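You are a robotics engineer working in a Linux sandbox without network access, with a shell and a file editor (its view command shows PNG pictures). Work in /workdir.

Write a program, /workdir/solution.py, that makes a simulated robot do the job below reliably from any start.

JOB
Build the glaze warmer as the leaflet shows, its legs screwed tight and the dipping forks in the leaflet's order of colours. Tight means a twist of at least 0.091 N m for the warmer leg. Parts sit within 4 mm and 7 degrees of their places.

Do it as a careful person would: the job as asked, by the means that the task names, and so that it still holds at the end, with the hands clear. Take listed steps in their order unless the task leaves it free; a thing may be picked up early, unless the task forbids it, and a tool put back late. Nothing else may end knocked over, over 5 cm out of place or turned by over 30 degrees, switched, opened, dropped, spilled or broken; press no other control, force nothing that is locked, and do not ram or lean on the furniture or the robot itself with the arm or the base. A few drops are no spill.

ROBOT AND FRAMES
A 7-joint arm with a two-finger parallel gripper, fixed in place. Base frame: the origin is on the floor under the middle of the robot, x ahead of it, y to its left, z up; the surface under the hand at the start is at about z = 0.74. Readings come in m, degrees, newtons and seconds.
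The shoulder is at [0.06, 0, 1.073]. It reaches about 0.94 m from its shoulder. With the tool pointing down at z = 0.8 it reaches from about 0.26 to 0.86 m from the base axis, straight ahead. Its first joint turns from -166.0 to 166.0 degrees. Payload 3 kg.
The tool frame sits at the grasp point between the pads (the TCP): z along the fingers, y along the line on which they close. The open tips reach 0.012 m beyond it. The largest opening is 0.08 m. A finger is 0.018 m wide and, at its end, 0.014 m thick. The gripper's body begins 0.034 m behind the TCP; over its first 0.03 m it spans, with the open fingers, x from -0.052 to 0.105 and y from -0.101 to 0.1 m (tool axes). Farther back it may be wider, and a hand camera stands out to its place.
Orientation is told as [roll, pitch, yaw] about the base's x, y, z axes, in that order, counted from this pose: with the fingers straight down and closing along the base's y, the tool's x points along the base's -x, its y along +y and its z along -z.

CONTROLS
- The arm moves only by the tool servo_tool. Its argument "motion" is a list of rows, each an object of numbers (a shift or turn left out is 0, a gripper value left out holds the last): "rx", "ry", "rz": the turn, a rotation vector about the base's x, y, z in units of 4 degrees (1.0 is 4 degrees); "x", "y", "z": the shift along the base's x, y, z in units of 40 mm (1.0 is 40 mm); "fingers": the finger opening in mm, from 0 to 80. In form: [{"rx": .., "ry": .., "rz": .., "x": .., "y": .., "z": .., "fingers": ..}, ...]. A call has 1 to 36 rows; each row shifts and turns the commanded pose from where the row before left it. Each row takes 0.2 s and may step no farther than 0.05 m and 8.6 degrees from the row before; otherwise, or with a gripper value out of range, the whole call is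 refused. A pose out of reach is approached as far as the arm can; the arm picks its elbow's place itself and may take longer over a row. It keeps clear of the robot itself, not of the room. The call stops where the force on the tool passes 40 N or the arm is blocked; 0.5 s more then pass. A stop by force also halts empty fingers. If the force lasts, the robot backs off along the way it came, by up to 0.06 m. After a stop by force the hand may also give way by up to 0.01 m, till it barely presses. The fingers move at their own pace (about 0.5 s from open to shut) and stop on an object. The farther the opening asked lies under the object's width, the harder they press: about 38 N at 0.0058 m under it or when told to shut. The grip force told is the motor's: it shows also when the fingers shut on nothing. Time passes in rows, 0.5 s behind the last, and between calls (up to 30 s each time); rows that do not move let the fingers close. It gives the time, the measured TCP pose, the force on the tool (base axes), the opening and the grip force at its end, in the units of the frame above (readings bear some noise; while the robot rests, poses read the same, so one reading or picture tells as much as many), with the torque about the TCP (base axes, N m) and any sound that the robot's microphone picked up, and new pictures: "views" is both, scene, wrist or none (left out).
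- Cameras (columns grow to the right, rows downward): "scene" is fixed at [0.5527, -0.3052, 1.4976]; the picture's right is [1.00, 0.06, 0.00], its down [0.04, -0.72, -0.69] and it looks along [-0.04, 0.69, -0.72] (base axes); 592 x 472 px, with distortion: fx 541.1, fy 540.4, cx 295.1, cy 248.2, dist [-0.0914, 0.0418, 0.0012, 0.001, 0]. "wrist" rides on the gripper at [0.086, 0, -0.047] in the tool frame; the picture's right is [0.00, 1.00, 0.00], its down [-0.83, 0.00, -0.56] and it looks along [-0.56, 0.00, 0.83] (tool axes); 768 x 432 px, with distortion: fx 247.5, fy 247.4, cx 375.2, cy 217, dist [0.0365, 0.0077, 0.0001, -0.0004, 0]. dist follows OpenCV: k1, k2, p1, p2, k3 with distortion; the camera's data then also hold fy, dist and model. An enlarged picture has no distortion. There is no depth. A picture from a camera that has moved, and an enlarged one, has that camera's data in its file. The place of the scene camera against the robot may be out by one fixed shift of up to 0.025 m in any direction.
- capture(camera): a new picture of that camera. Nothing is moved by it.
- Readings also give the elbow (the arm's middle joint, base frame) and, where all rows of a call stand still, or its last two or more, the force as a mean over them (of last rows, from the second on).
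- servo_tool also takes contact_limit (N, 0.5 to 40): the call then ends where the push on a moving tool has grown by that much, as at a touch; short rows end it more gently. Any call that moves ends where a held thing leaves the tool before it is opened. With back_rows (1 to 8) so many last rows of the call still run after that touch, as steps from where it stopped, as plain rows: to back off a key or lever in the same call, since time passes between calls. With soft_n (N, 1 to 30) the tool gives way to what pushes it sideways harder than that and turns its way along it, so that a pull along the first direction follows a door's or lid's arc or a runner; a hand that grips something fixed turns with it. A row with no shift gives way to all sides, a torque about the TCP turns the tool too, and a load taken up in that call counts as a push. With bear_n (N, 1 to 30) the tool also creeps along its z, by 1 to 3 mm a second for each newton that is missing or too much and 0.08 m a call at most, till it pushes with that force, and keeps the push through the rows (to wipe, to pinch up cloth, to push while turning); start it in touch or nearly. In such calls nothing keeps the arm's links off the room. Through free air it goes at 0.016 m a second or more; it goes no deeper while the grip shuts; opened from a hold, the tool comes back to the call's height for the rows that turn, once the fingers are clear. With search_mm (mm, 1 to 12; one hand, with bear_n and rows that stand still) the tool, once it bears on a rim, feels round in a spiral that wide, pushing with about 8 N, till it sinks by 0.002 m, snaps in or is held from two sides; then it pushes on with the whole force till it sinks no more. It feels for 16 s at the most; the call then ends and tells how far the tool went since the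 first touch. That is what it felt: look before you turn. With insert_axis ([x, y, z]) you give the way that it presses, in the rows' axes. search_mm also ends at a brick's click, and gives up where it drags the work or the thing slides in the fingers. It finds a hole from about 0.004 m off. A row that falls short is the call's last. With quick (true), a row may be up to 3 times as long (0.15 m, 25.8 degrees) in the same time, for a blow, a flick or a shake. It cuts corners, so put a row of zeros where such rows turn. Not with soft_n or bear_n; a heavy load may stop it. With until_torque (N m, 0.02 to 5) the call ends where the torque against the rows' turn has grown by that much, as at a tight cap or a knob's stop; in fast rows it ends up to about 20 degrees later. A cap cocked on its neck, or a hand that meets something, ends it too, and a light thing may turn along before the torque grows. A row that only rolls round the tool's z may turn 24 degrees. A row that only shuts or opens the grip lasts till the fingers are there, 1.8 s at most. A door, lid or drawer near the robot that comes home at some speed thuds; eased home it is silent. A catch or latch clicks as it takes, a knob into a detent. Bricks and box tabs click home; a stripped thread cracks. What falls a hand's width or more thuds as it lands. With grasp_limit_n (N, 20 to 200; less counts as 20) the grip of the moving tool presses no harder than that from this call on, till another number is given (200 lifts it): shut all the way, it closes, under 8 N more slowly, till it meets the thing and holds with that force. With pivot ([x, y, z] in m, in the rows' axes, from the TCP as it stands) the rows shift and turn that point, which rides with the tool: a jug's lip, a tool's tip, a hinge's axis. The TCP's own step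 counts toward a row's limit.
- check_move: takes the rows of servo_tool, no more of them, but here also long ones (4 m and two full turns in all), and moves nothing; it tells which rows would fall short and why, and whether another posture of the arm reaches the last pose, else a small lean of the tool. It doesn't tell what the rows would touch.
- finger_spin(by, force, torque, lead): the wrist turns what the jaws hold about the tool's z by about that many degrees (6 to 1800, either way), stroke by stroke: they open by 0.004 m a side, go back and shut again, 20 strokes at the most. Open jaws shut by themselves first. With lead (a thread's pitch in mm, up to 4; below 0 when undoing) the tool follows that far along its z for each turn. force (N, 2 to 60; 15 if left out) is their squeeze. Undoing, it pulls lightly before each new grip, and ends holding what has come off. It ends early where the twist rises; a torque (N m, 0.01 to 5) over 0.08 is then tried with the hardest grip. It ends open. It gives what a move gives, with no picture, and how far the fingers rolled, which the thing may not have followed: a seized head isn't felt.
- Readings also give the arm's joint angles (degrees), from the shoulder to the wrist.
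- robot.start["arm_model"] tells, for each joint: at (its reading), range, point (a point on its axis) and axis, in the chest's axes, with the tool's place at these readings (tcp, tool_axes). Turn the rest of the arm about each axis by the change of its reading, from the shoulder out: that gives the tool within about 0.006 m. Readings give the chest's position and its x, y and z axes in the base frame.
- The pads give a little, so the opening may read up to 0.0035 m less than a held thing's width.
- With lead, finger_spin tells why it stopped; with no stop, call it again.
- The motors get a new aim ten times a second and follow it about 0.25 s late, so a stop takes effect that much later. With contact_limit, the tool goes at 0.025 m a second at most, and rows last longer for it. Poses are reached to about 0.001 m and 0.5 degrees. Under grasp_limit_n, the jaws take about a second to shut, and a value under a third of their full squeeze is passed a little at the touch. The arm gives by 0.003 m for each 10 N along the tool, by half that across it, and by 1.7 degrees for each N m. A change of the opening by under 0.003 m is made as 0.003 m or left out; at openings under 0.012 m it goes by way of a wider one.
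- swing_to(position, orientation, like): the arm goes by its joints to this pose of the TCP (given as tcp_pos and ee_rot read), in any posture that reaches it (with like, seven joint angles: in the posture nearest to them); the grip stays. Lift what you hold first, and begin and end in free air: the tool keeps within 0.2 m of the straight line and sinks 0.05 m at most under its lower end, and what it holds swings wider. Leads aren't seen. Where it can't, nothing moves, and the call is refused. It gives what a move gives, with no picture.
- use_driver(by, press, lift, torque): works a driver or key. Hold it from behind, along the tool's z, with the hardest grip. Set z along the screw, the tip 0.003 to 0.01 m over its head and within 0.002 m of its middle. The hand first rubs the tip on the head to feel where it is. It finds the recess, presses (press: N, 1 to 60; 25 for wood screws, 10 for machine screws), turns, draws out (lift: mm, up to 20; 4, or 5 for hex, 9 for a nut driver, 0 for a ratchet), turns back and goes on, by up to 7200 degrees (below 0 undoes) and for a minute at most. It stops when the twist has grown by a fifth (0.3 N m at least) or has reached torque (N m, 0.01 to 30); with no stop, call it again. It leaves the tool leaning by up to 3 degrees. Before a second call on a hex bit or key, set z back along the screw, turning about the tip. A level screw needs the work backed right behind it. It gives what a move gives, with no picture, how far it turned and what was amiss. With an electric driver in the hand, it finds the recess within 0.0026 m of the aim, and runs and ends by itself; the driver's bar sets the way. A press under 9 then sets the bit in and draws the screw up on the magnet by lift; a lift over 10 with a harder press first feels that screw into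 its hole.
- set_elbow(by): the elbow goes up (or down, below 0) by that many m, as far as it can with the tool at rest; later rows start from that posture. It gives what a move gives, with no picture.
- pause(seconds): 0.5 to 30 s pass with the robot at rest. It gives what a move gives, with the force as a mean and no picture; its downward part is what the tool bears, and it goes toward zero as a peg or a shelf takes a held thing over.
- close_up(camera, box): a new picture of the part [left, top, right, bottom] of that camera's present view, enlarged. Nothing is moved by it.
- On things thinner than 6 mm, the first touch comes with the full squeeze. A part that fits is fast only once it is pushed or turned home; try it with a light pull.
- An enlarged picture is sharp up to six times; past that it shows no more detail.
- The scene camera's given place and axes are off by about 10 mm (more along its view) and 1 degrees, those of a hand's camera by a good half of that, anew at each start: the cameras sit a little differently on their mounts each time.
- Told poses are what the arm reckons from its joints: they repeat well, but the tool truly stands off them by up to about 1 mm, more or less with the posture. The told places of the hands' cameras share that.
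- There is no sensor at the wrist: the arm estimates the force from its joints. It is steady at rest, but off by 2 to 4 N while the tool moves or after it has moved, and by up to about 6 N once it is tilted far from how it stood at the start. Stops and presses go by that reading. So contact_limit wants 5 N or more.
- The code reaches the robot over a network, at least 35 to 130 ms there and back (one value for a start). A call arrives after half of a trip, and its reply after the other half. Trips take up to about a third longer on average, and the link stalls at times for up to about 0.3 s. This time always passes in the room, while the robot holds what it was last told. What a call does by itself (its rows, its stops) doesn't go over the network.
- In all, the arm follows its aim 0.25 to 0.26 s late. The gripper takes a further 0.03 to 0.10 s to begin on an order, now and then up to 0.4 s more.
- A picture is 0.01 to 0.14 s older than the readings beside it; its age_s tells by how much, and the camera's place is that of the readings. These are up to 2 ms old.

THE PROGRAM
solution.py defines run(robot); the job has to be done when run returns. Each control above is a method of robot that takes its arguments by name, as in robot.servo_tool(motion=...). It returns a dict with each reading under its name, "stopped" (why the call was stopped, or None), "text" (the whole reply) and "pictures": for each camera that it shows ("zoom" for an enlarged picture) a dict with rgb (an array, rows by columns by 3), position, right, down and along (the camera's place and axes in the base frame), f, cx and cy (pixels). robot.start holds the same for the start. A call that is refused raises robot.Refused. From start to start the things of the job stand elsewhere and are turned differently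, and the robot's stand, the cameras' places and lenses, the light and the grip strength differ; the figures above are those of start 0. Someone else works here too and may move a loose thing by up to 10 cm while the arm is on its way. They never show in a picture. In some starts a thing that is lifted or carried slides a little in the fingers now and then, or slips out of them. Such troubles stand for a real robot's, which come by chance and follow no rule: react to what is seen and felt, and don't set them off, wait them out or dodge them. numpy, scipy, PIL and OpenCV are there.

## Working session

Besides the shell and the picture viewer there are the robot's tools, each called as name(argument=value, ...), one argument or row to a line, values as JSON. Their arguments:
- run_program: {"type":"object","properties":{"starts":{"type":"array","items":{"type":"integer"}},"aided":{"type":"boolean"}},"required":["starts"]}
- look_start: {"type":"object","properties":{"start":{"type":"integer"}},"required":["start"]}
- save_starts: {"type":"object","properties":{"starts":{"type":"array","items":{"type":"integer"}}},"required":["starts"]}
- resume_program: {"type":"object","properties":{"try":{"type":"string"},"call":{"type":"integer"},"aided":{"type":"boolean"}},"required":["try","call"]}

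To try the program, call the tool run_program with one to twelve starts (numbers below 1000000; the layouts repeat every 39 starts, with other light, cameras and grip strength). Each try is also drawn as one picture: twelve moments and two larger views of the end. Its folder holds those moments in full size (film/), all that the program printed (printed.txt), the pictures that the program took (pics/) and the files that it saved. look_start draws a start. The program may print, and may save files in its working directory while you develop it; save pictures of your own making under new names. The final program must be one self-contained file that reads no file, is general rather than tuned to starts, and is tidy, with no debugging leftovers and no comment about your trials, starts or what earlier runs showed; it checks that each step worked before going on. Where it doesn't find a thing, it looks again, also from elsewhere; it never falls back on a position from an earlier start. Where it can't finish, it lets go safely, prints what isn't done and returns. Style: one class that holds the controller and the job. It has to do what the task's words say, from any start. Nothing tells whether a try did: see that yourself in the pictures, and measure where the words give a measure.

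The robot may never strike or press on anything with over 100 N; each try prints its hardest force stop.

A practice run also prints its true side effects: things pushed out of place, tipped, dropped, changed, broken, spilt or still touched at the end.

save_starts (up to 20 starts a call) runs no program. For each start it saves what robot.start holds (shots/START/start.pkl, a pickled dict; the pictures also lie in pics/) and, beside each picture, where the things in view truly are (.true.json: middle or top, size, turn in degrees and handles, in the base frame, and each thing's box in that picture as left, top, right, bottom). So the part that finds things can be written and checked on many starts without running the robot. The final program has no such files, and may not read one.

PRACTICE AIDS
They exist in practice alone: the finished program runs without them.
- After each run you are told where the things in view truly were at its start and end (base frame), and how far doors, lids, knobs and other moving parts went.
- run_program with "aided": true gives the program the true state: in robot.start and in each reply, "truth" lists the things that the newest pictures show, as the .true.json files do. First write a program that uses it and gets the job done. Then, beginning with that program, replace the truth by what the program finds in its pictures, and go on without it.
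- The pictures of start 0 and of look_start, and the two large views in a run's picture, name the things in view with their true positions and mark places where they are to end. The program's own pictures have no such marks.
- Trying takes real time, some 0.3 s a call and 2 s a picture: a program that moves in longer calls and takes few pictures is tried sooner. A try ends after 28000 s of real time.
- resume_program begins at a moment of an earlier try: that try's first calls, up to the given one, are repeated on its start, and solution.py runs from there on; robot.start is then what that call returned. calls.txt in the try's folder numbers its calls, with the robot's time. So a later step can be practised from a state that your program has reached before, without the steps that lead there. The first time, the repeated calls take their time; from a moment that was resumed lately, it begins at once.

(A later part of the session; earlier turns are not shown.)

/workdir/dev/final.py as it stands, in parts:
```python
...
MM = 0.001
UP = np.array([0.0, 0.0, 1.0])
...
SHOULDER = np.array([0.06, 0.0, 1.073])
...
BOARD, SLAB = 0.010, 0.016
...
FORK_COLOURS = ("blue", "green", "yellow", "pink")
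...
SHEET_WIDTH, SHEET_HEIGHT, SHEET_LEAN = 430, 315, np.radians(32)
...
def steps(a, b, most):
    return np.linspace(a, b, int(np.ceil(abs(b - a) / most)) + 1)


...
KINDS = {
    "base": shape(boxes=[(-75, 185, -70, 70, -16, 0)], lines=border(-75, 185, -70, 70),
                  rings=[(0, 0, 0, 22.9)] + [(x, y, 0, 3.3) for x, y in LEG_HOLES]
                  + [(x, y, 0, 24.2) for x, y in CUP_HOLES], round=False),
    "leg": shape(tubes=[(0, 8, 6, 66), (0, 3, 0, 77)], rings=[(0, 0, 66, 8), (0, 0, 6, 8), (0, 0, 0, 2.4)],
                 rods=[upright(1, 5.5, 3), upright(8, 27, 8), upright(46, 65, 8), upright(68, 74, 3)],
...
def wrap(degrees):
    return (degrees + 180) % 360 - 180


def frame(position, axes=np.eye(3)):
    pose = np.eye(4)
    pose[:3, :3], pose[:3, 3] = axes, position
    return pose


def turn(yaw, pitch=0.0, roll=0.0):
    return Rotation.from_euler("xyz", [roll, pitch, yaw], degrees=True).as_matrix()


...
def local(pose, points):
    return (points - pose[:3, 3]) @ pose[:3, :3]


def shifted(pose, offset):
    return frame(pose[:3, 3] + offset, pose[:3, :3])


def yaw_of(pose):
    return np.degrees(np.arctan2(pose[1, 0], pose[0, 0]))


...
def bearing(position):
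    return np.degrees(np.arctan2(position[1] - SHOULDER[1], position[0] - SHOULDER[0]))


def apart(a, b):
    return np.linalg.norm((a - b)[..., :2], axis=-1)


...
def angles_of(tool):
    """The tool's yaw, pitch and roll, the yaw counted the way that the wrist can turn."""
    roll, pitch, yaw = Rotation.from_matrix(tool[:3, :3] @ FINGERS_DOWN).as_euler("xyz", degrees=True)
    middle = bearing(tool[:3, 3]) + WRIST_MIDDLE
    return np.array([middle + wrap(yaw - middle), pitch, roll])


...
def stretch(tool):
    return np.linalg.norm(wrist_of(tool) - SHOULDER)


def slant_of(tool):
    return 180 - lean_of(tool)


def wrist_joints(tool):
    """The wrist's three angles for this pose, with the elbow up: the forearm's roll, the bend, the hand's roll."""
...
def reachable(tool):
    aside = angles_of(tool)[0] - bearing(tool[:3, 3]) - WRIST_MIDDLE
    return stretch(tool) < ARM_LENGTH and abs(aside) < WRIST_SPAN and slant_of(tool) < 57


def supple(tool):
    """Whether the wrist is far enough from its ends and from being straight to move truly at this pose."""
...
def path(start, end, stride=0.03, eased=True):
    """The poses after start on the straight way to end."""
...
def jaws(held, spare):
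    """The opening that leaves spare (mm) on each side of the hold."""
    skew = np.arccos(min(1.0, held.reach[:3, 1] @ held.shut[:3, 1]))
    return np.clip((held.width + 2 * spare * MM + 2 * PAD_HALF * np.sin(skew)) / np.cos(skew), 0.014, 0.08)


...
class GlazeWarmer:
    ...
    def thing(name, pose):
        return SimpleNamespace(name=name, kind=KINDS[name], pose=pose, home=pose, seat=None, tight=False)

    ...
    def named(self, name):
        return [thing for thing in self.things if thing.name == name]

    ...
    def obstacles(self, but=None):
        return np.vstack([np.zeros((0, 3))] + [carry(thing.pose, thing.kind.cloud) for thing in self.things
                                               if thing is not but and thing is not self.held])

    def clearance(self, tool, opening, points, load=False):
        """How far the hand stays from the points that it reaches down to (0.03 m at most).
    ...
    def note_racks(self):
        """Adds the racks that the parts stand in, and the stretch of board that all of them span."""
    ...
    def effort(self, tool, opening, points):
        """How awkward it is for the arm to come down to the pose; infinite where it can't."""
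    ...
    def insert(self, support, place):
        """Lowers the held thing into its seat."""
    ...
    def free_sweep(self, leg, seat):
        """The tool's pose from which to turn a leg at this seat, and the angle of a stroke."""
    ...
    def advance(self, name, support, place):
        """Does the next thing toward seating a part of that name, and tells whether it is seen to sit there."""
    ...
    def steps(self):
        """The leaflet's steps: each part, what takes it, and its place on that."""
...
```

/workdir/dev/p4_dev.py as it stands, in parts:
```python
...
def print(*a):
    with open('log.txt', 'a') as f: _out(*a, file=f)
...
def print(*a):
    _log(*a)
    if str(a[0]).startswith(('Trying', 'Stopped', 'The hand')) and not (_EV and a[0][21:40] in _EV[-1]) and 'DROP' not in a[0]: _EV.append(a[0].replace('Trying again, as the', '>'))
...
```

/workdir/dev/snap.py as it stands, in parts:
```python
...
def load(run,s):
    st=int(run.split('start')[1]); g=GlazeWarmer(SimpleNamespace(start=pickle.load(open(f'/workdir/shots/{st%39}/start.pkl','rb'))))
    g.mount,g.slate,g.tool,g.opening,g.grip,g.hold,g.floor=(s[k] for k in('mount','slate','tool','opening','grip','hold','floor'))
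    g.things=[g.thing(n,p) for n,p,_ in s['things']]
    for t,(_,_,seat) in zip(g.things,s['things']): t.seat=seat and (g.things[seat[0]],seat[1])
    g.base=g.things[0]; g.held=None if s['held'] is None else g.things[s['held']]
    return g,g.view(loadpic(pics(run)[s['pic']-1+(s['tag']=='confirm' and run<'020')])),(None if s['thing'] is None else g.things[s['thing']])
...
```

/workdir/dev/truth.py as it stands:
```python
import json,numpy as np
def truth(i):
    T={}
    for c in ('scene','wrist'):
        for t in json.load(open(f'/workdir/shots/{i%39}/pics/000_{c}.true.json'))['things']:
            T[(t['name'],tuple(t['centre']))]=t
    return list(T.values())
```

```bash
cd /workdir/dev; python3 - <<'E'
from truth import truth
from collections import Counter
import json
print(json.dumps(truth(5)[0]))
for i in range(39):
    T=truth(i); c=Counter(t['name'] for t in T)
    b=[t for t in T if t['name']=='warmer base'][0]; bd=[t for t in T if 'board' in t['name']]
    print(i,len(T),c['warmer leg'],c['dip cup'],b['centre'],b.get('turn_deg',b.get('yaw')),[ (t['centre'],) for t in bd], [k for k in ('candle holder','tealight','wind screen','top plate','glaze pot','glaze pot lid','fork block','leg block','warmer leaflet') if not c[k]])
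print(c)
E
```

```text
{"name": "warmer base", "centre": [0.465, 0.403, 0.758], "size": [0.26, 0.14, 0.016], "yaw": -38.0, "tilt": 0, "foot_top_z": [0.75, 0.766], "box": [359, 61, 577, 264]}
0 16 3 2 [0.499, 0.315, 0.758] -45.0 [] ['fork block', 'leg block', 'warmer leaflet']
1 16 3 2 [0.481, 0.389, 0.758] 132.0 [] ['fork block', 'leg block', 'warmer leaflet']
2 16 3 2 [0.53, 0.343, 0.758] -48.0 [] ['fork block', 'leg block', 'warmer leaflet']
3 16 3 2 [0.534, 0.35, 0.758] -45.0 [] ['fork block', 'leg block', 'warmer leaflet']
4 16 3 2 [0.357, 0.385, 0.758] -45.0 [] ['fork block', 'leg block', 'warmer leaflet']
5 16 3 2 [0.465, 0.403, 0.758] -38.0 [] ['fork block', 'leg block', 'warmer leaflet']
6 16 3 2 [0.463, 0.35, 0.758] -45.0 [] ['fork block', 'leg block', 'warmer leaflet']
7 16 3 2 [0.625, 0.02, 0.758] -90.0 [] ['fork block', 'leg block', 'warmer leaflet']
8 16 3 2 [0.463, 0.353, 0.758] -43.0 [] ['fork block', 'leg block', 'warmer leaflet']
9 16 3 2 [0.472, 0.415, 0.758] 135.0 [] ['fork block', 'leg block', 'warmer leaflet']
10 16 3 2 [0.493, 0.325, 0.758] -45.0 [] ['fork block', 'leg block', 'warmer leaflet']
11 16 3 2 [0.561, 0.381, 0.758] -46.0 [] ['fork block', 'leg block', 'warmer leaflet']
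12 16 3 2 [0.499, 0.456, 0.758] -45.0 [] ['fork block', 'leg block', 'warmer leaflet']
13 16 3 2 [0.492, 0.388, 0.758] -44.0 [] ['fork block', 'leg block', 'warmer leaflet']
14 16 3 2 [0.499, 0.315, 0.758] -45.0 [] ['fork block', 'leg block', 'warmer leaflet']
15 16 3 2 [0.387, 0.348, 0.758] -46.0 [] ['fork block', 'leg block', 'warmer leaflet']
16 16 3 2 [0.428, 0.385, 0.758] -45.0 [] ['fork block', 'leg block', 'warmer leaflet']
17 16 3 2 [0.381, 0.423, 0.758] -44.0 [] ['fork block', 'leg block', 'warmer leaflet']
18 16 3 2 [0.454, 0.336, 0.758] -46.0 [] ['fork block', 'leg block', 'warmer leaflet']
19 16 3 2 [0.499, 0.385, 0.758] -45.0 [] ['fork block', 'leg block', 'warmer leaflet']
20 16 3 2 [0.424, 0.323, 0.758] -46.0 [] ['fork block', 'leg block', 'warmer leaflet']
21 16 3 2 [0.569, 0.315, 0.758] -45.0 [] ['fork block', 'leg block', 'warmer leaflet']
22 16 3 2 [0.499, 0.456, 0.758] -45.0 [] ['fork block', 'leg block', 'warmer leaflet']
23 16 3 2 [0.569, 0.315, 0.758] -45.0 [] ['fork block', 'leg block', 'warmer leaflet']
24 16 3 2 [0.392, 0.421, 0.758] -45.0 [] ['fork block', 'leg block', 'warmer leaflet']
25 16 3 2 [0.418, 0.38, 0.758] -45.0 [] ['fork block', 'leg block', 'warmer leaflet']
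26 16 3 2 [0.467, 0.347, 0.758] -46.0 [] ['fork block', 'leg block', 'warmer leaflet']
27 16 3 2 [0.534, 0.421, 0.758] -45.0 [] ['fork block', 'leg block', 'warmer leaflet']
28 16 3 2 [0.458, 0.428, 0.758] -44.0 [] ['fork block', 'leg block', 'warmer leaflet']
29 16 3 2 [0.535, 0.259, 0.758] 136.0 [] ['fork block', 'leg block', 'warmer leaflet']
30 16 3 2 [0.533, 0.272, 0.758] -45.0 [] ['fork block', 'leg block', 'warmer leaflet']
31 16 3 2 [0.499, 0.456, 0.758] -45.0 [] ['fork block', 'leg block', 'warmer leaflet']
32 16 3 2 [0.552, 0.375, 0.758] -46.0 [] ['fork block', 'leg block', 'warmer leaflet']
33 16 3 2 [0.499, 0.449, 0.758] -46.0 [] ['fork block', 'leg block', 'warmer leaflet']
34 16 3 2 [0.461, 0.348, 0.758] -46.0 [] ['fork block', 'leg block', 'warmer leaflet']
35 16 3 2 [0.499, 0.244, 0.758] -45.0 [] ['fork block', 'leg block', 'warmer leaflet']
36 16 3 2 [0.571, 0.384, 0.758] -47.0 [] ['fork block', 'leg block', 'warmer leaflet']
37 16 3 2 [0.561, 0.301, 0.758] -46.0 [] ['fork block', 'leg block', 'warmer leaflet']
38 16 3 2 [0.606, 0.354, 0.758] -45.0 [] ['fork block', 'leg block', 'warmer leaflet']
Counter({'warmer leg': 3, 'dip cup': 2, 'warmer base': 1, 'candle holder': 1, 'tealight': 1, 'wind screen': 1, 'top plate': 1, 'glaze pot': 1, 'glaze pot lid': 1, 'blue dipping fork': 1, 'green dipping fork': 1, 'yellow dipping fork': 1, 'pink dipping fork': 1})
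```

```bash
cd /workdir/dev; cat > lay.py <<'E'
import sys,re,glob,pickle,time
sys.path.insert(0,'/workdir/dev')
exec(open('/workdir/dev/final.py').read())
from truth import truth
np.set_printoptions(suppress=True,precision=2,linewidth=200)
NAMES={'warmer base':'base','candle holder':'holder','tealight':'tealight','wind screen':'screen','top plate':'plate','glaze pot':'pot','glaze pot lid':'lid','dip cup':'cup','warmer leg':'leg',**{c+' dipping fork':c+' fork' for c in FORK_COLOURS}}
OFF={'base':-55,'plate':-19,'pot':25.5}
def board_of(i):
    f=[t for t in truth(i) if 'fork' in t['name']]; c=np.mean([t['centre'] for t in f],0)
    return frame([*c[:2],0.75],turn(f[0]['yaw']))@frame([-.27,.11,0])
def layout(i):
    """things in the board's frame"""
    B=board_of(i); out=[]
    for t in truth(i):
        n=NAMES[t['name']]; p=frame([*t['centre'][:2],0.75+(SLAB if n=='base' else KINDS[n].stands*MM)],turn(t['yaw']))@frame([OFF.get(n,0)*MM,0,0])
        if n!='leg': out.append((n,np.linalg.inv(B)@p))
    for x in (-67.5,-22.5,22.5,67.5): out.append(('leg',frame([-.27+x*MM,-.11,.01])))
    return out
if __name__=='__main__':
    seen={}
    for f in sorted(glob.glob('/workdir/runs/02[1-8]_*/log.txt')):
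        i=int(f.split('start')[1].split('/')[0])%39
        m=re.search(r'ORDER.*\] \[(.*)\] yaw (\S+)',open(f).read())
        if m: seen[i]=(local(board_of(i),np.array(m[1].split(),float)*MM)*1000,wrap(float(m[2])-yaw_of(board_of(i))))
    for i in range(39):
        B=board_of(i); L=dict(layout(i))
        print(i,np.round(B[:2,3],3),round(yaw_of(B)),'shoulder in board',np.round(local(B,SHOULDER)[:2]*1000),'pot',np.round(L['pot'][:2,3]*1000),round(yaw_of(L['pot'])),f"{apart((B@L['pot'])[:3,3],SHOULDER):.2f}",'leaf',seen.get(i) and (np.round(seen[i][0][:2]),round(seen[i][1])))
E
python3 lay.py
```

```text
0 [0.54 0.35] -45 shoulder in board [ -87. -588.] pot [295.  98.] 10 0.79 leaf (array([-98., 232.]), -10)
1 [0.54 0.42] -45 shoulder in board [ -38. -638.] pot [213. 107.] -8 0.79 leaf (array([-33., 191.]), 0)
2 [0.57 0.38] -48 shoulder in board [ -60. -635.] pot [255. 117.] 103 0.82 leaf (array([-41., 233.]), -3)
3 [0.57 0.39] -45 shoulder in board [ -88. -638.] pot [310.  90.] 0 0.83 leaf (array([ 81., 197.]), 2)
4 [0.4  0.42] -45 shoulder in board [  62. -537.] pot [323. 126.] 110 0.71 leaf (array([ 62., 221.]), 3)
5 [0.53 0.49] -43 shoulder in board [ -12. -682.] pot [186. 122.] 175 0.83 leaf (array([-100.,  229.]), 2)
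6 [0.5  0.39] -45 shoulder in board [ -38. -587.] pot [382. 130.] 72 0.83 leaf (array([ 25., 229.]), 5)
7 [0.68 0.02] -90 shoulder in board [  20. -620.] pot [293.  96.] -27 0.77 leaf (array([-63., 209.]), -7)
8 [0.5  0.39] -43 shoulder in board [ -54. -588.] pot [281. 105.] -177 0.77 leaf (array([114., 228.]), 9)
9 [0.53 0.5 ] -47 shoulder in board [  41. -686.] pot [307. 136.] 83 0.86 leaf (array([-42., 227.]), 9)
10 [0.53 0.36] -45 shoulder in board [ -76. -589.] pot [226.  79.] -31 0.73 leaf None
11 [0.6  0.42] -46 shoulder in board [ -74. -679.] pot [285. 129.] -156 0.89 leaf (array([-126.,  225.]), -8)
12 [0.54 0.49] -45 shoulder in board [  12. -688.] pot [243. 110.] -17 0.83 leaf None
13 [0.53 0.43] -44 shoulder in board [ -40. -632.] pot [342. 106.] 13 0.83 leaf (array([ 37., 206.]), -7)
14 [0.54 0.35] -45 shoulder in board [ -87. -588.] pot [281.  95.] -86 0.78 leaf None
15 [0.43 0.39] -46 shoulder in board [  22. -535.] pot [336. 128.] 178 0.73 leaf (array([ -2., 212.]), 2)
16 [0.47 0.42] -45 shoulder in board [  12. -588.] pot [301.  70.] 177 0.72 leaf (array([-36., 203.]), 1)
17 [0.42 0.46] -44 shoulder in board [  63. -582.] pot [294. 116.] -173 0.74 leaf (array([-127.,  214.]), -8)
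18 [0.49 0.37] -46 shoulder in board [ -31. -570.] pot [364. 127.] -20 0.80 leaf (array([-28., 239.]), -7)
19 [0.54 0.42] -45 shoulder in board [ -38. -638.] pot [221. 112.] 139 0.79 leaf (array([ 34., 234.]), 1)
20 [0.46 0.36] -46 shoulder in board [ -20. -541.] pot [331.  82.] -70 0.71 leaf (array([-14., 237.]), -7)
21 [0.61 0.35] -45 shoulder in board [-137. -638.] pot [369.  69.] 5 0.87 leaf (array([-39., 225.]), 3)
22 [0.54 0.49] -45 shoulder in board [  12. -688.] pot [249. 107.] 36 0.83 leaf (array([ 19., 215.]), 6)
23 [0.61 0.35] -45 shoulder in board [-137. -638.] pot [310.  90.] 0 0.85 leaf (array([ 23., 250.]), 10)
24 [0.43 0.46] -45 shoulder in board [  62. -588.] pot [310.  90.] 0 0.72 leaf (array([ -1., 216.]), -11)
25 [0.46 0.42] -45 shoulder in board [  16. -575.] pot [319. 114.] -2 0.75 leaf (array([  6., 252.]), -3)
26 [0.51 0.39] -46 shoulder in board [ -33. -591.] pot [242.  98.] -156 0.74 leaf (array([-75., 187.]), 0)
27 [0.57 0.46] -45 shoulder in board [ -38. -688.] pot [274. 126.] -165 0.87 leaf (array([-57., 224.]), -8)
28 [0.49 0.47] -44 shoulder in board [  12. -637.] pot [373. 104.] -7 0.82 leaf (array([ 39., 233.]), -2)
29 [0.57 0.32] -44 shoulder in board [-146. -579.] pot [380. 122.] -18 0.88 leaf (array([ 64., 245.]), 8)
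30 [0.57 0.31] -45 shoulder in board [-142. -580.] pot [206.  92.] -172 0.76 leaf (array([-106.,  219.]), 2)
31 [0.54 0.49] -45 shoulder in board [  12. -688.] pot [225. 101.] 151 0.82 leaf (array([ 25., 238.]), 9)
32 [0.59 0.41] -46 shoulder in board [ -72. -669.] pot [252. 112.] 151 0.85 leaf (array([-19., 216.]), 8)
33 [0.54 0.49] -46 shoulder in board [  19. -680.] pot [320. 121.] -162 0.86 leaf (array([-83., 248.]), -9)
34 [0.5  0.39] -46 shoulder in board [ -28. -586.] pot [252.  89.] -152 0.73 leaf (array([  7., 209.]), 5)
35 [0.54 0.28] -45 shoulder in board [-138. -537.] pot [310.  90.] 0 0.77 leaf (array([-97., 221.]), 1)
36 [0.61 0.42] -47 shoulder in board [ -67. -689.] pot [278. 105.] 157 0.87 leaf (array([ 40., 204.]), 3)
37 [0.6  0.34] -46 shoulder in board [-131. -623.] pot [362. 122.] -23 0.89 leaf (array([ 27., 228.]), 4)
38 [0.64 0.39] -45 shoulder in board [-135. -689.] pot [228. 104.] 172 0.87 leaf (array([ 29., 225.]), -2)
```

```bash
cd /workdir/dev; cat > sim.py <<'E'
"""offline planning test: python3 sim.py mode first last"""
import sys; sys.path.insert(0,'/workdir/dev')
from lay import *
from multiprocessing import Pool
START=pickle.load(open('/workdir/shots/0/start.pkl','rb'))
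class Mock(GlazeWarmer):
    def __init__(s,items,leaf):
        super().__init__(SimpleNamespace(start=START,Refused=KeyError)); s.log=[]
        s.things=[s.thing(n,p) for n,p in items]; s.things.sort(key=lambda t:t.name!='base'); s.base=s.things[0]
        s.things.append(s.thing('leaflet',leaf)); s.fork_order=list(FORK_COLOURS); s.note_racks()
    def survey(s): pass
    def confirm(s,t): pass
    def take(s,t,held,seat):
        p=s.obstacles(but=t); e=s.effort(t.pose@held.reach,jaws(held,5),p),s.effort(seat@held.shut,jaws(held,t.kind.spare),p)
        s.log.append((t.name,e,slant_of(seat@held.shut),held.width<.005)); s.held,s.hold=t,held; return True
    def insert(s,sup,place): pass
    def let_go(s,t): s.held=None
    def set_down(s,pose): s.held.pose=pose; s.held=None; s.log[-1]=('~'+s.log[-1][0],)+s.log[-1][1:]
    def screw_tight(s,leg): s.free_sweep(leg,leg.pose); leg.tight=True; leg.pose=leg.seat[0].pose@leg.seat[1]
    def free_hand(s): raise KeyError
def world(mode,k):
    rng=np.random.default_rng(k); i=k%39; B=board_of(i); items=layout(i)
    if mode!='true':
        B=frame([*SHOULDER[:2],.75],turn(rng.choice([-45,-45,-45,-90])+rng.uniform(-3,3)))@frame([rng.uniform(-.065,.146),rng.uniform(.535,.69),0])
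        items=[(n,p@frame([0,0,0],turn(rng.uniform(0,360))) if n=='pot' and False else p) for n,p in items]
    leaf=B@frame([rng.uniform(-.127,.115),rng.uniform(.19,.25),-.01],turn(rng.uniform(-10,10),0,90-np.degrees(SHEET_LEAN)))
    if mode=='true':
        for f in glob.glob('/workdir/runs/02[1-8]_*/log.txt'):
            if int(f.split('start')[1].split('/')[0])%39==i:
                m=re.search(r'ORDER.*\] \[(.*)\] yaw (\S+)',open(f).read())
                if m: leaf=frame(np.array(m[1].split(),float)*MM,turn(float(m[2]),0,90-np.degrees(SHEET_LEAN)))
    return Mock([(n,B@p) for n,p in items],leaf),rng
def one(a):
    g,rng=world(*a); t0=time.time(); out='ok'
    for name,sup,place in g.steps():
        try:
            for _ in range(5):
                if g.advance(name,g.named(sup)[0],place): break
            else: raise RuntimeError('loop '+name)
        except RuntimeError as e: out='FAIL '+str(e); break
    hard=' '.join(f"{n}:{e[0]:.0f}+{e[1]:.0f}/{sl:.0f}{'p'*w}" for n,e,sl,w in g.log if max(e)>14 or n[0]=='~' or sl>1 or w)
    return f"{a[1]} {out} {time.time()-t0:.0f}s {hard}"
if __name__=='__main__':
    ks=range(int(sys.argv[2]),int(sys.argv[3])) if len(sys.argv)==4 else [int(k) for k in sys.argv[2].split(',')]
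    with Pool(2) as p:
        for r in p.imap(one,[(sys.argv[1],k) for k in ks]): print(r,flush=True)
E
time OMP_NUM_THREADS=1 python3 sim.py true 0 39
```

```text
0 ok 17s cup:3+2/5 cup:4+9/10 pot:0+1/5
1 ok 14s cup:6+2/10 cup:3+10/10 pot:1+3/5
2 ok 16s cup:3+1/10 cup:1+12/10 pot:2+2/15
3 ok 14s cup:0+2/5 cup:4+9/10 pot:3+1/15
4 ok 11s cup:7+4/5 cup:1+10/10
5 ok 14s cup:0+2/5 ~cup:11+2/30 cup:1+22/5 pot:4+3/15
6 ok 12s cup:0+2/5 cup:1+10/10 pot:3+2/15
7 ok 11s cup:0+2/10 cup:4+10/10
8 ok 18s cup:0+1/10 cup:0+10/10
9 ok 14s ~tealight:23+3/25 plate:19+2/0 cup:5+1/5 cup:4+10/10 ~pot:8+1/30 lid:0+0/5
10 ok 13s cup:1+2/5 cup:1+9/10multiprocessing.pool.RemoteTraceback: 
"""
Traceback (most recent call last):
  File "/workdir/dev/sim.py", line 41, in one
    hard=' '.join(f"{n}:{e[0]:.0f}+{e[1]:.0f}/{sl:.0f}{'p'*w}" for n,e,sl,w in g.log if max(e)>14 or n[0]=='~' or sl>1 or w)
  File "/workdir/dev/sim.py", line 41, in <genexpr>
    hard=' '.join(f"{n}:{e[0]:.0f}+{e[1]:.0f}/{sl:.0f}{'p'*w}" for n,e,sl,w in g.log if max(e)>14 or n[0]=='~' or sl>1 or w)
                                                       ~~~^~
TypeError: can't multiply sequence by non-int of type 'numpy.bool'
"""

The above exception was the direct cause of the following exception:

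Traceback (most recent call last):
  File "/workdir/dev/sim.py", line 46, in <module>
    for r in p.imap(one,[(sys.argv[1],k) for k in ks]): print(r,flush=True)
             ~~~~~~^^^^^^^^^^^^^^^^^^^^^^^^^^^^^^^^^^^
TypeError: can't multiply sequence by non-int of type 'numpy.bool'

real	1m28.086s
user	2m52.572s
sys	0m0.288s
```

```bash
cd /workdir/dev; sed -i "s/'p'\*w/'p'*int(w)/" sim.py; time OMP_NUM_THREADS=1 python3 sim.py true 11 39
```

```text
11 ok 15s cup:2+1/10 cup:8+12/10 ~pot:3+2/0p
12 ok 17s screen:7+18/10 plate:17+2/0 cup:0+2/10 cup:2+10/10 pot:6+1/15 lid:5+0/5
13 ok 12s cup:0+1/10 cup:4+10/10 pot:3+1/15
14 ok 14s cup:0+1/10 cup:1+9/10
15 ok 13s cup:0+2/5 cup:0+10/10
16 ok 17s cup:0+2/5 cup:1+10/10
17 ok 14s cup:1+3/5 cup:0+10/10
18 ok 13s cup:2+1/10 cup:0+10/10 pot:1+1/10
19 ok 14s cup:6+1/10 cup:4+10/10
20 ok 10s cup:0+2/5 cup:5+12/10
21 FAIL the pot can't be reached 10s cup:0+2/5 cup:18+12/10
22 ok 13s plate:17+2/0 cup:0+2/10 cup:4+12/10 pot:2+1/15
23 ok 13s cup:0+2/5 cup:10+12/10 ~pot:10+15/20
24 ok 18s cup:1+2/10 cup:0+10/10
25 ok 11s cup:0+2/10 cup:0+10/10
26 ok 16s cup:0+1/10 cup:1+10/10
27 ok 22s ~tealight:9+1/20 cup:1+2/5 cup:5+12/10 ~pot:4+2/0p
28 ok 17s cup:4+2/5 cup:1+10/10 pot:2+1/15
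29 ok 15s cup:0+2/5 cup:1+12/10 ~pot:4+2/0p
30 ok 18s cup:5+5/10 ~cup:6+2/25 cup:2+9/10
31 ok 12s plate:17+2/0 cup:2+2/10 cup:7+12/10 pot:9+1/10 lid:2+0/5
32 ok 13s cup:9+4/5 cup:3+10/10 ~pot:8+7/25
33 ok 16s screen:4+18/10 plate:16+2/0 cup:1+2/5 cup:0+12/10 ~pot:7+2/25
34 ok 17s cup:3+2/5 cup:1+10/10
35 ok 10s cup:2+1/10 cup:7+12/10
36 ok 12s cup:7+5/10 cup:4+10/10 ~pot:2+8/0p lid:5+0/10
37 ok 13s cup:1+1/10 cup:7+12/10 ~pot:7+4/0p
38 FAIL the pot can't be reached 8s cup:3+2/5 cup:15+9/10
real	3m18.866s
user	6m27.715s
sys	0m0.540s
```

```bash
cd /workdir/dev; cat > f6.py <<'E'
from sim import *
for k in (38,21):
    g,rng=world('true',k)
    for name,sup,place in g.steps():
        if name=='pot': break
        while not g.advance(name,g.named(sup)[0],place): pass
    t=g.named('pot')[0]; pts=g.obstacles(but=t); B=board_of(k)
    print(k,'pot',t.pose[:3,3],yaw_of(t.pose),'bearing',bearing(t.pose[:3,3]),apart(t.pose[:3,3],SHOULDER))
    for ways,leans in ((grasps,(-35,-30,-25,-20,20,25,30,35)),(pinches,(10,15,20,25,30))):
        for lean in leans:
            for h in ways(t.kind,lean):
                tool=t.pose@h.reach
                if stretch(tool)<0.725:
                    rooms=[g.clearance(shifted(tool,z*UP),jaws(h,5),pts)*1000 for z in (0,.012,.025,.05)]
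                    if min(rooms)>-6 and (reachable(tool) or stretch(tool)>.714): print(ways.__name__,lean,f"aside {angles_of(tool)[0]-bearing(tool[:3,3]):.0f} stretch {stretch(tool):.3f} reach {reachable(tool)} supple {supple(tool)} {wrist_joints(tool).round()} room {np.round(rooms)}")
E
python3 f6.py 2>&1 | cut -c1-150 | head -90
```

```text
38 pot [0.88 0.3  0.75] 127.00000000000001 bearing 20.41738940155347 0.8724653455002994
grasps -35 aside -41 stretch 0.719 reach False supple True [-34.  46.  64.] room [16. 27. 30. 30.]
grasps -35 aside -33 stretch 0.711 reach True supple True [-34.  36.  59.] room [ 9. 21. 30. 30.]
grasps -35 aside -25 stretch 0.706 reach True supple True [-31.  29.  49.] room [ 3. 15. 28. 30.]
grasps -35 aside -17 stretch 0.702 reach True supple True [-25.  23.  37.] room [-2. 10. 23. 30.]
grasps -30 aside -33 stretch 0.719 reach False supple True [-24.  45.  49.] room [21. 30. 30. 30.]
grasps -30 aside -25 stretch 0.713 reach True supple True [-22.  36.  42.] room [17. 28. 30. 30.]
grasps -30 aside -17 stretch 0.710 reach True supple True [-17.  31.  31.] room [13. 25. 30. 30.]
grasps -25 aside -25 stretch 0.722 reach False supple True [-15.  47.  35.] room [29. 30. 30. 30.]
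grasps -25 aside -17 stretch 0.719 reach False supple True [-11.  43.  25.] room [26. 30. 30. 30.]
grasps 25 aside 155 stretch 0.722 reach False supple True [ -15.   47. -145.] room [29. 30. 30. 30.]
grasps 25 aside 163 stretch 0.719 reach False supple True [ -11.   43. -155.] room [26. 30. 30. 30.]
grasps 30 aside 147 stretch 0.719 reach False supple True [ -24.   45. -131.] room [21. 30. 30. 30.]
grasps 30 aside 155 stretch 0.713 reach True supple True [ -22.   36. -138.] room [17. 28. 30. 30.]
grasps 30 aside 163 stretch 0.710 reach True supple True [ -17.   31. -149.] room [13. 25. 30. 30.]
grasps 35 aside 139 stretch 0.719 reach False supple True [ -34.   46. -116.] room [16. 27. 30. 30.]
grasps 35 aside 147 stretch 0.711 reach True supple True [ -34.   36. -121.] room [ 9. 21. 30. 30.]
grasps 35 aside 155 stretch 0.706 reach True supple True [ -31.   29. -131.] room [ 3. 15. 28. 30.]
grasps 35 aside 163 stretch 0.702 reach True supple True [ -25.   23. -143.] room [-2. 10. 23. 30.]
pinches 10 aside 76 stretch 0.722 reach False supple True [ -3.  61. -74.] room [20. 30. 30. 30.]
pinches 10 aside -104 stretch 0.722 reach False supple True [ -3.  61. 106.] room [20. 30. 30. 30.]
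pinches 10 aside 92 stretch 0.720 reach False supple True [  0.  61. -92.] room [30. 30. 30. 30.]
pinches 10 aside -88 stretch 0.720 reach False supple True [ 0. 61. 88.] room [30. 30. 30. 30.]
pinches 10 aside 107 stretch 0.723 reach False supple True [   3.   61. -109.] room [30. 30. 30. 30.]
pinches 10 aside -73 stretch 0.723 reach False supple True [ 3. 61. 71.] room [30. 30. 30. 30.]
pinches 15 aside 60 stretch 0.716 reach False supple True [-10.  52. -54.] room [14. 23. 30. 30.]
pinches 15 aside -120 stretch 0.716 reach False supple True [-10.  52. 126.] room [14. 23. 30. 30.]
pinches 15 aside 76 stretch 0.707 reach True supple True [ -5.  46. -72.] room [13. 22. 30. 30.]
pinches 15 aside 92 stretch 0.705 reach True supple True [  1.  44. -92.] room [30. 30. 30. 30.]
pinches 15 aside -88 stretch 0.705 reach True supple True [ 1. 44. 88.] room [30. 30. 30. 30.]
pinches 15 aside 107 stretch 0.709 reach True supple True [   6.   47. -112.] room [30. 30. 30. 30.]
pinches 15 aside -73 stretch 0.709 reach True supple True [ 6. 47. 68.] room [30. 30. 30. 30.]
pinches 15 aside 123 stretch 0.718 reach False supple True [  10.   55. -129.] room [30. 30. 30. 30.]
pinches 15 aside -57 stretch 0.718 reach False supple True [10. 55. 51.] room [30. 30. 30. 30.]
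pinches 20 aside 45 stretch 0.720 reach False supple True [-17.  57. -34.] room [19. 22. 30. 30.]
pinches 20 aside 225 stretch 0.720 reach False supple True [-17.  57. 146.] room [19. 22. 30. 30.]
pinches 20 aside 60 stretch 0.704 reach True supple True [-15.  42. -49.] room [10. 15. 30. 30.]
pinches 20 aside 76 stretch 0.695 reach True supple True [ -8.  36. -70.] room [ 9. 14. 30. 30.]
pinches 20 aside 92 stretch 0.692 reach True supple True [  1.  34. -92.] room [27. 30. 30. 30.]
pinches 20 aside -88 stretch 0.692 reach True supple True [ 1. 34. 88.] room [27. 30. 30. 30.]
pinches 20 aside 107 stretch 0.696 reach True supple True [  10.   37. -115.] room [30. 30. 30. 30.]
pinches 20 aside -73 stretch 0.696 reach True supple True [10. 37. 65.] room [30. 30. 30. 30.]
pinches 20 aside 123 stretch 0.707 reach True supple True [  16.   44. -134.] room [30. 30. 30. 30.]
pinches 20 aside -57 stretch 0.707 reach True supple True [16. 44. 46.] room [30. 30. 30. 30.]
pinches 20 aside 138 stretch 0.724 reach False supple True [  18.   58. -149.] room [30. 30. 30. 30.]
pinches 20 aside -42 stretch 0.724 reach False supple True [18. 58. 31.] room [30. 30. 30. 30.]
pinches 25 aside 45 stretch 0.711 reach True supple True [-25.  47. -28.] room [12. 20. 30. 30.]
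pinches 25 aside 60 stretch 0.694 reach True supple True [-22.  35. -44.] room [ 6. 11. 30. 30.]
pinches 25 aside 76 stretch 0.684 reach True supple True [-13.  27. -66.] room [ 5. 10. 30. 30.]
pinches 25 aside 92 stretch 0.681 reach True supple True [  2.  25. -93.] room [23. 28. 30. 30.]
pinches 25 aside -88 stretch 0.681 reach True supple True [ 2. 25. 87.] room [23. 28. 30. 30.]
pinches 25 aside 107 stretch 0.685 reach True supple True [  15.   29. -119.] room [28. 30. 30. 30.]
pinches 25 aside -73 stretch 0.685 reach True supple True [15. 29. 61.] room [28. 30. 30. 30.]
pinches 25 aside 123 stretch 0.697 reach True supple True [  23.   37. -140.] room [29. 30. 30. 30.]
pinches 25 aside -57 stretch 0.697 reach True supple True [23. 37. 40.] room [29. 30. 30. 30.]
pinches 25 aside 138 stretch 0.716 reach False supple True [  25.   51. -155.] room [30. 30. 30. 30.]
pinches 25 aside -42 stretch 0.716 reach False supple True [25. 51. 25.] room [30. 30. 30. 30.]
pinches 30 aside 45 stretch 0.704 reach True supple True [-33.  43. -21.] room [ 9. 13. 30. 30.]
pinches 30 aside 60 stretch 0.685 reach True supple True [-30.  30. -36.] room [ 1.  7. 30. 30.]
pinches 30 aside 76 stretch 0.675 reach True supple False [-19.  20. -60.] room [-1.  6. 30. 30.]
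pinches 30 aside 92 stretch 0.671 reach True supple False [  3.  16. -94.] room [10. 22. 30. 30.]
pinches 30 aside -88 stretch 0.671 reach True supple False [ 3. 16. 86.] room [10. 22. 30. 30.]
pinches 30 aside 107 stretch 0.676 reach True supple False [  23.   22. -126.] room [13. 25. 27. 30.]
pinches 30 aside -73 stretch 0.676 reach True supple False [23. 22. 54.] room [13. 25. 27. 30.]
pinches 30 aside 123 stretch 0.689 reach True supple True [  32.   32. -148.] room [21. 27. 27. 30.]
pinches 30 aside -57 stretch 0.689 reach True supple True [32. 32. 32.] room [21. 27. 27. 30.]
pinches 30 aside 138 stretch 0.709 reach True supple True [  33.   46. -161.] room [25. 30. 30. 30.]
pinches 30 aside -42 stretch 0.709 reach True supple True [33. 46. 19.] room [25. 30. 30. 30.]
21 pot [0.92 0.14 0.75] -40.0 bearing 9.376915957087043 0.8691477865421764
grasps -35 aside -41 stretch 0.716 reach False supple True [-36.  43.  66.] room [16. 27. 30. 30.]
grasps -35 aside -33 stretch 0.708 reach True supple True [-35.  35.  60.] room [ 9. 21. 30. 30.]
grasps -35 aside -25 stretch 0.703 reach True supple True [-32.  28.  50.] room [ 3. 15. 28. 30.]
grasps -35 aside -17 stretch 0.699 reach True supple True [-26.  23.  38.] room [-2. 10. 23. 30.]
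grasps -35 aside -9 stretch 0.696 reach True supple False [-16.  18.  22.] room [-6.  6. 19. 30.]
grasps -30 aside -41 stretch 0.722 reach False supple True [-28.  49.  59.] room [27. 30. 30. 30.]
grasps -30 aside -33 stretch 0.715 reach False supple True [-26.  41.  52.] room [21. 30. 30. 30.]
grasps -30 aside -25 stretch 0.710 reach True supple True [-23.  34.  43.] room [17. 28. 30. 30.]
grasps -30 aside -17 stretch 0.706 reach True supple True [-18.  30.  31.] room [13. 25. 30. 30.]
grasps -30 aside -9 stretch 0.704 reach True supple True [-11.  26.  18.] room [10. 22. 30. 30.]
grasps -30 aside -1 stretch 0.703 reach True supple True [-2. 25.  3.] room [ 9. 21. 30. 30.]
grasps -30 aside 7 stretch 0.703 reach True supple True [  8.  26. -13.] room [ 9. 21. 30. 30.]
grasps -25 aside -33 stretch 0.724 reach False supple True [-19.  49.  45.] room [30. 30. 30. 30.]
grasps -25 aside -25 stretch 0.719 reach False supple True [-15.  46.  35.] room [29. 30. 30. 30.]
grasps -25 aside -17 stretch 0.716 reach False supple True [-12.  39.  26.] room [26. 30. 30. 30.]
grasps -25 aside -9 stretch 0.713 reach True supple True [-7. 36. 14.] room [25. 30. 30. 30.]
grasps -25 aside -1 stretch 0.713 reach True supple True [-1. 35.  2.] room [24. 30. 30. 30.]
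grasps -25 aside 7 stretch 0.713 reach True supple True [  5.  36. -10.] room [24. 30. 30. 30.]
grasps -20 aside -9 stretch 0.725 reach False supple True [-4. 49. 12.] room [30. 30. 30. 30.]
grasps -20 aside -1 stretch 0.724 reach False supple True [-1. 49.  2.] room [30. 30. 30. 30.]
grasps -20 aside 7 stretch 0.724 reach False supple True [ 3. 49. -9.] room [30. 30. 30. 30.]
```

```bash
cd /workdir; for r in 017 018 019 020 021 026 028; do n=$(ls -d runs/${r}_* 2>/dev/null | wc -l); echo "== $r n=$n"; grep -H '^!!.*\(slipped\|not where\|missed\|not seen\|in the way\)' runs/${r}_*/log.txt | sed 's/runs.//; s/.log.txt:!!/ /' | cut -c1-110 | awk '!s[$1 $2 $3]++' | head -14; done
```

```text
== 017 n=1
== 018 n=1
== 019 n=1
== 020 n=4
020_start5 leg slipped out of the fingers (lift 92 way 1)
020_start5 leg is not where it was (lift 0 way 0)
020_start9 leg slipped out of the fingers (lift 26 way 326)
020_start9 leg is not where it was (lift 0 way 0)
== 021 n=12
021_start16 lid could not be reached for something in the way (lift 0 way 0)
021_start17 holder is not where it was (lift 0 way 0)
021_start18 yellow fork slipped out of the fingers (lift 90 way 0)
021_start20 leg slipped out of the fingers (lift 22 way 213)
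021_start20 leg is not where it was (lift 0 way 0)
021_start21 holder slipped out of the fingers (lift 103 way 0)
021_start21 holder is not where it was (lift 0 way 0)
021_start23 tealight is not where it was (lift 0 way 0)
021_start27 cup slipped out of the fingers (lift 33 way 71)
== 026 n=12
026_start62 pot slipped out of the fingers (lift 109 way 1)
026_start65 holder is not where it was (lift 0 way 0)
026_start65 blue fork slipped out of the fingers (lift 88 way 1)
026_start65 pink fork slipped out of the fingers (lift 90 way 1)
026_start69 holder slipped out of the fingers (lift 102 way 1)
026_start69 tealight is not where it was (lift 0 way 0)
026_start70 cup slipped out of the fingers (lift 24 way 1)
026_start70 pink fork slipped out of the fingers (lift 90 way 1)
026_start71 tealight is not where it was (lift 22 way 203)
== 028 n=12
028_start79 tealight is not where it was (lift 0 way 0)grep: runs/017_*/log.txt: No such file or directory
grep: runs/018_*/log.txt: No such file or directory
grep: runs/019_*/log.txt: No such file or directory
```

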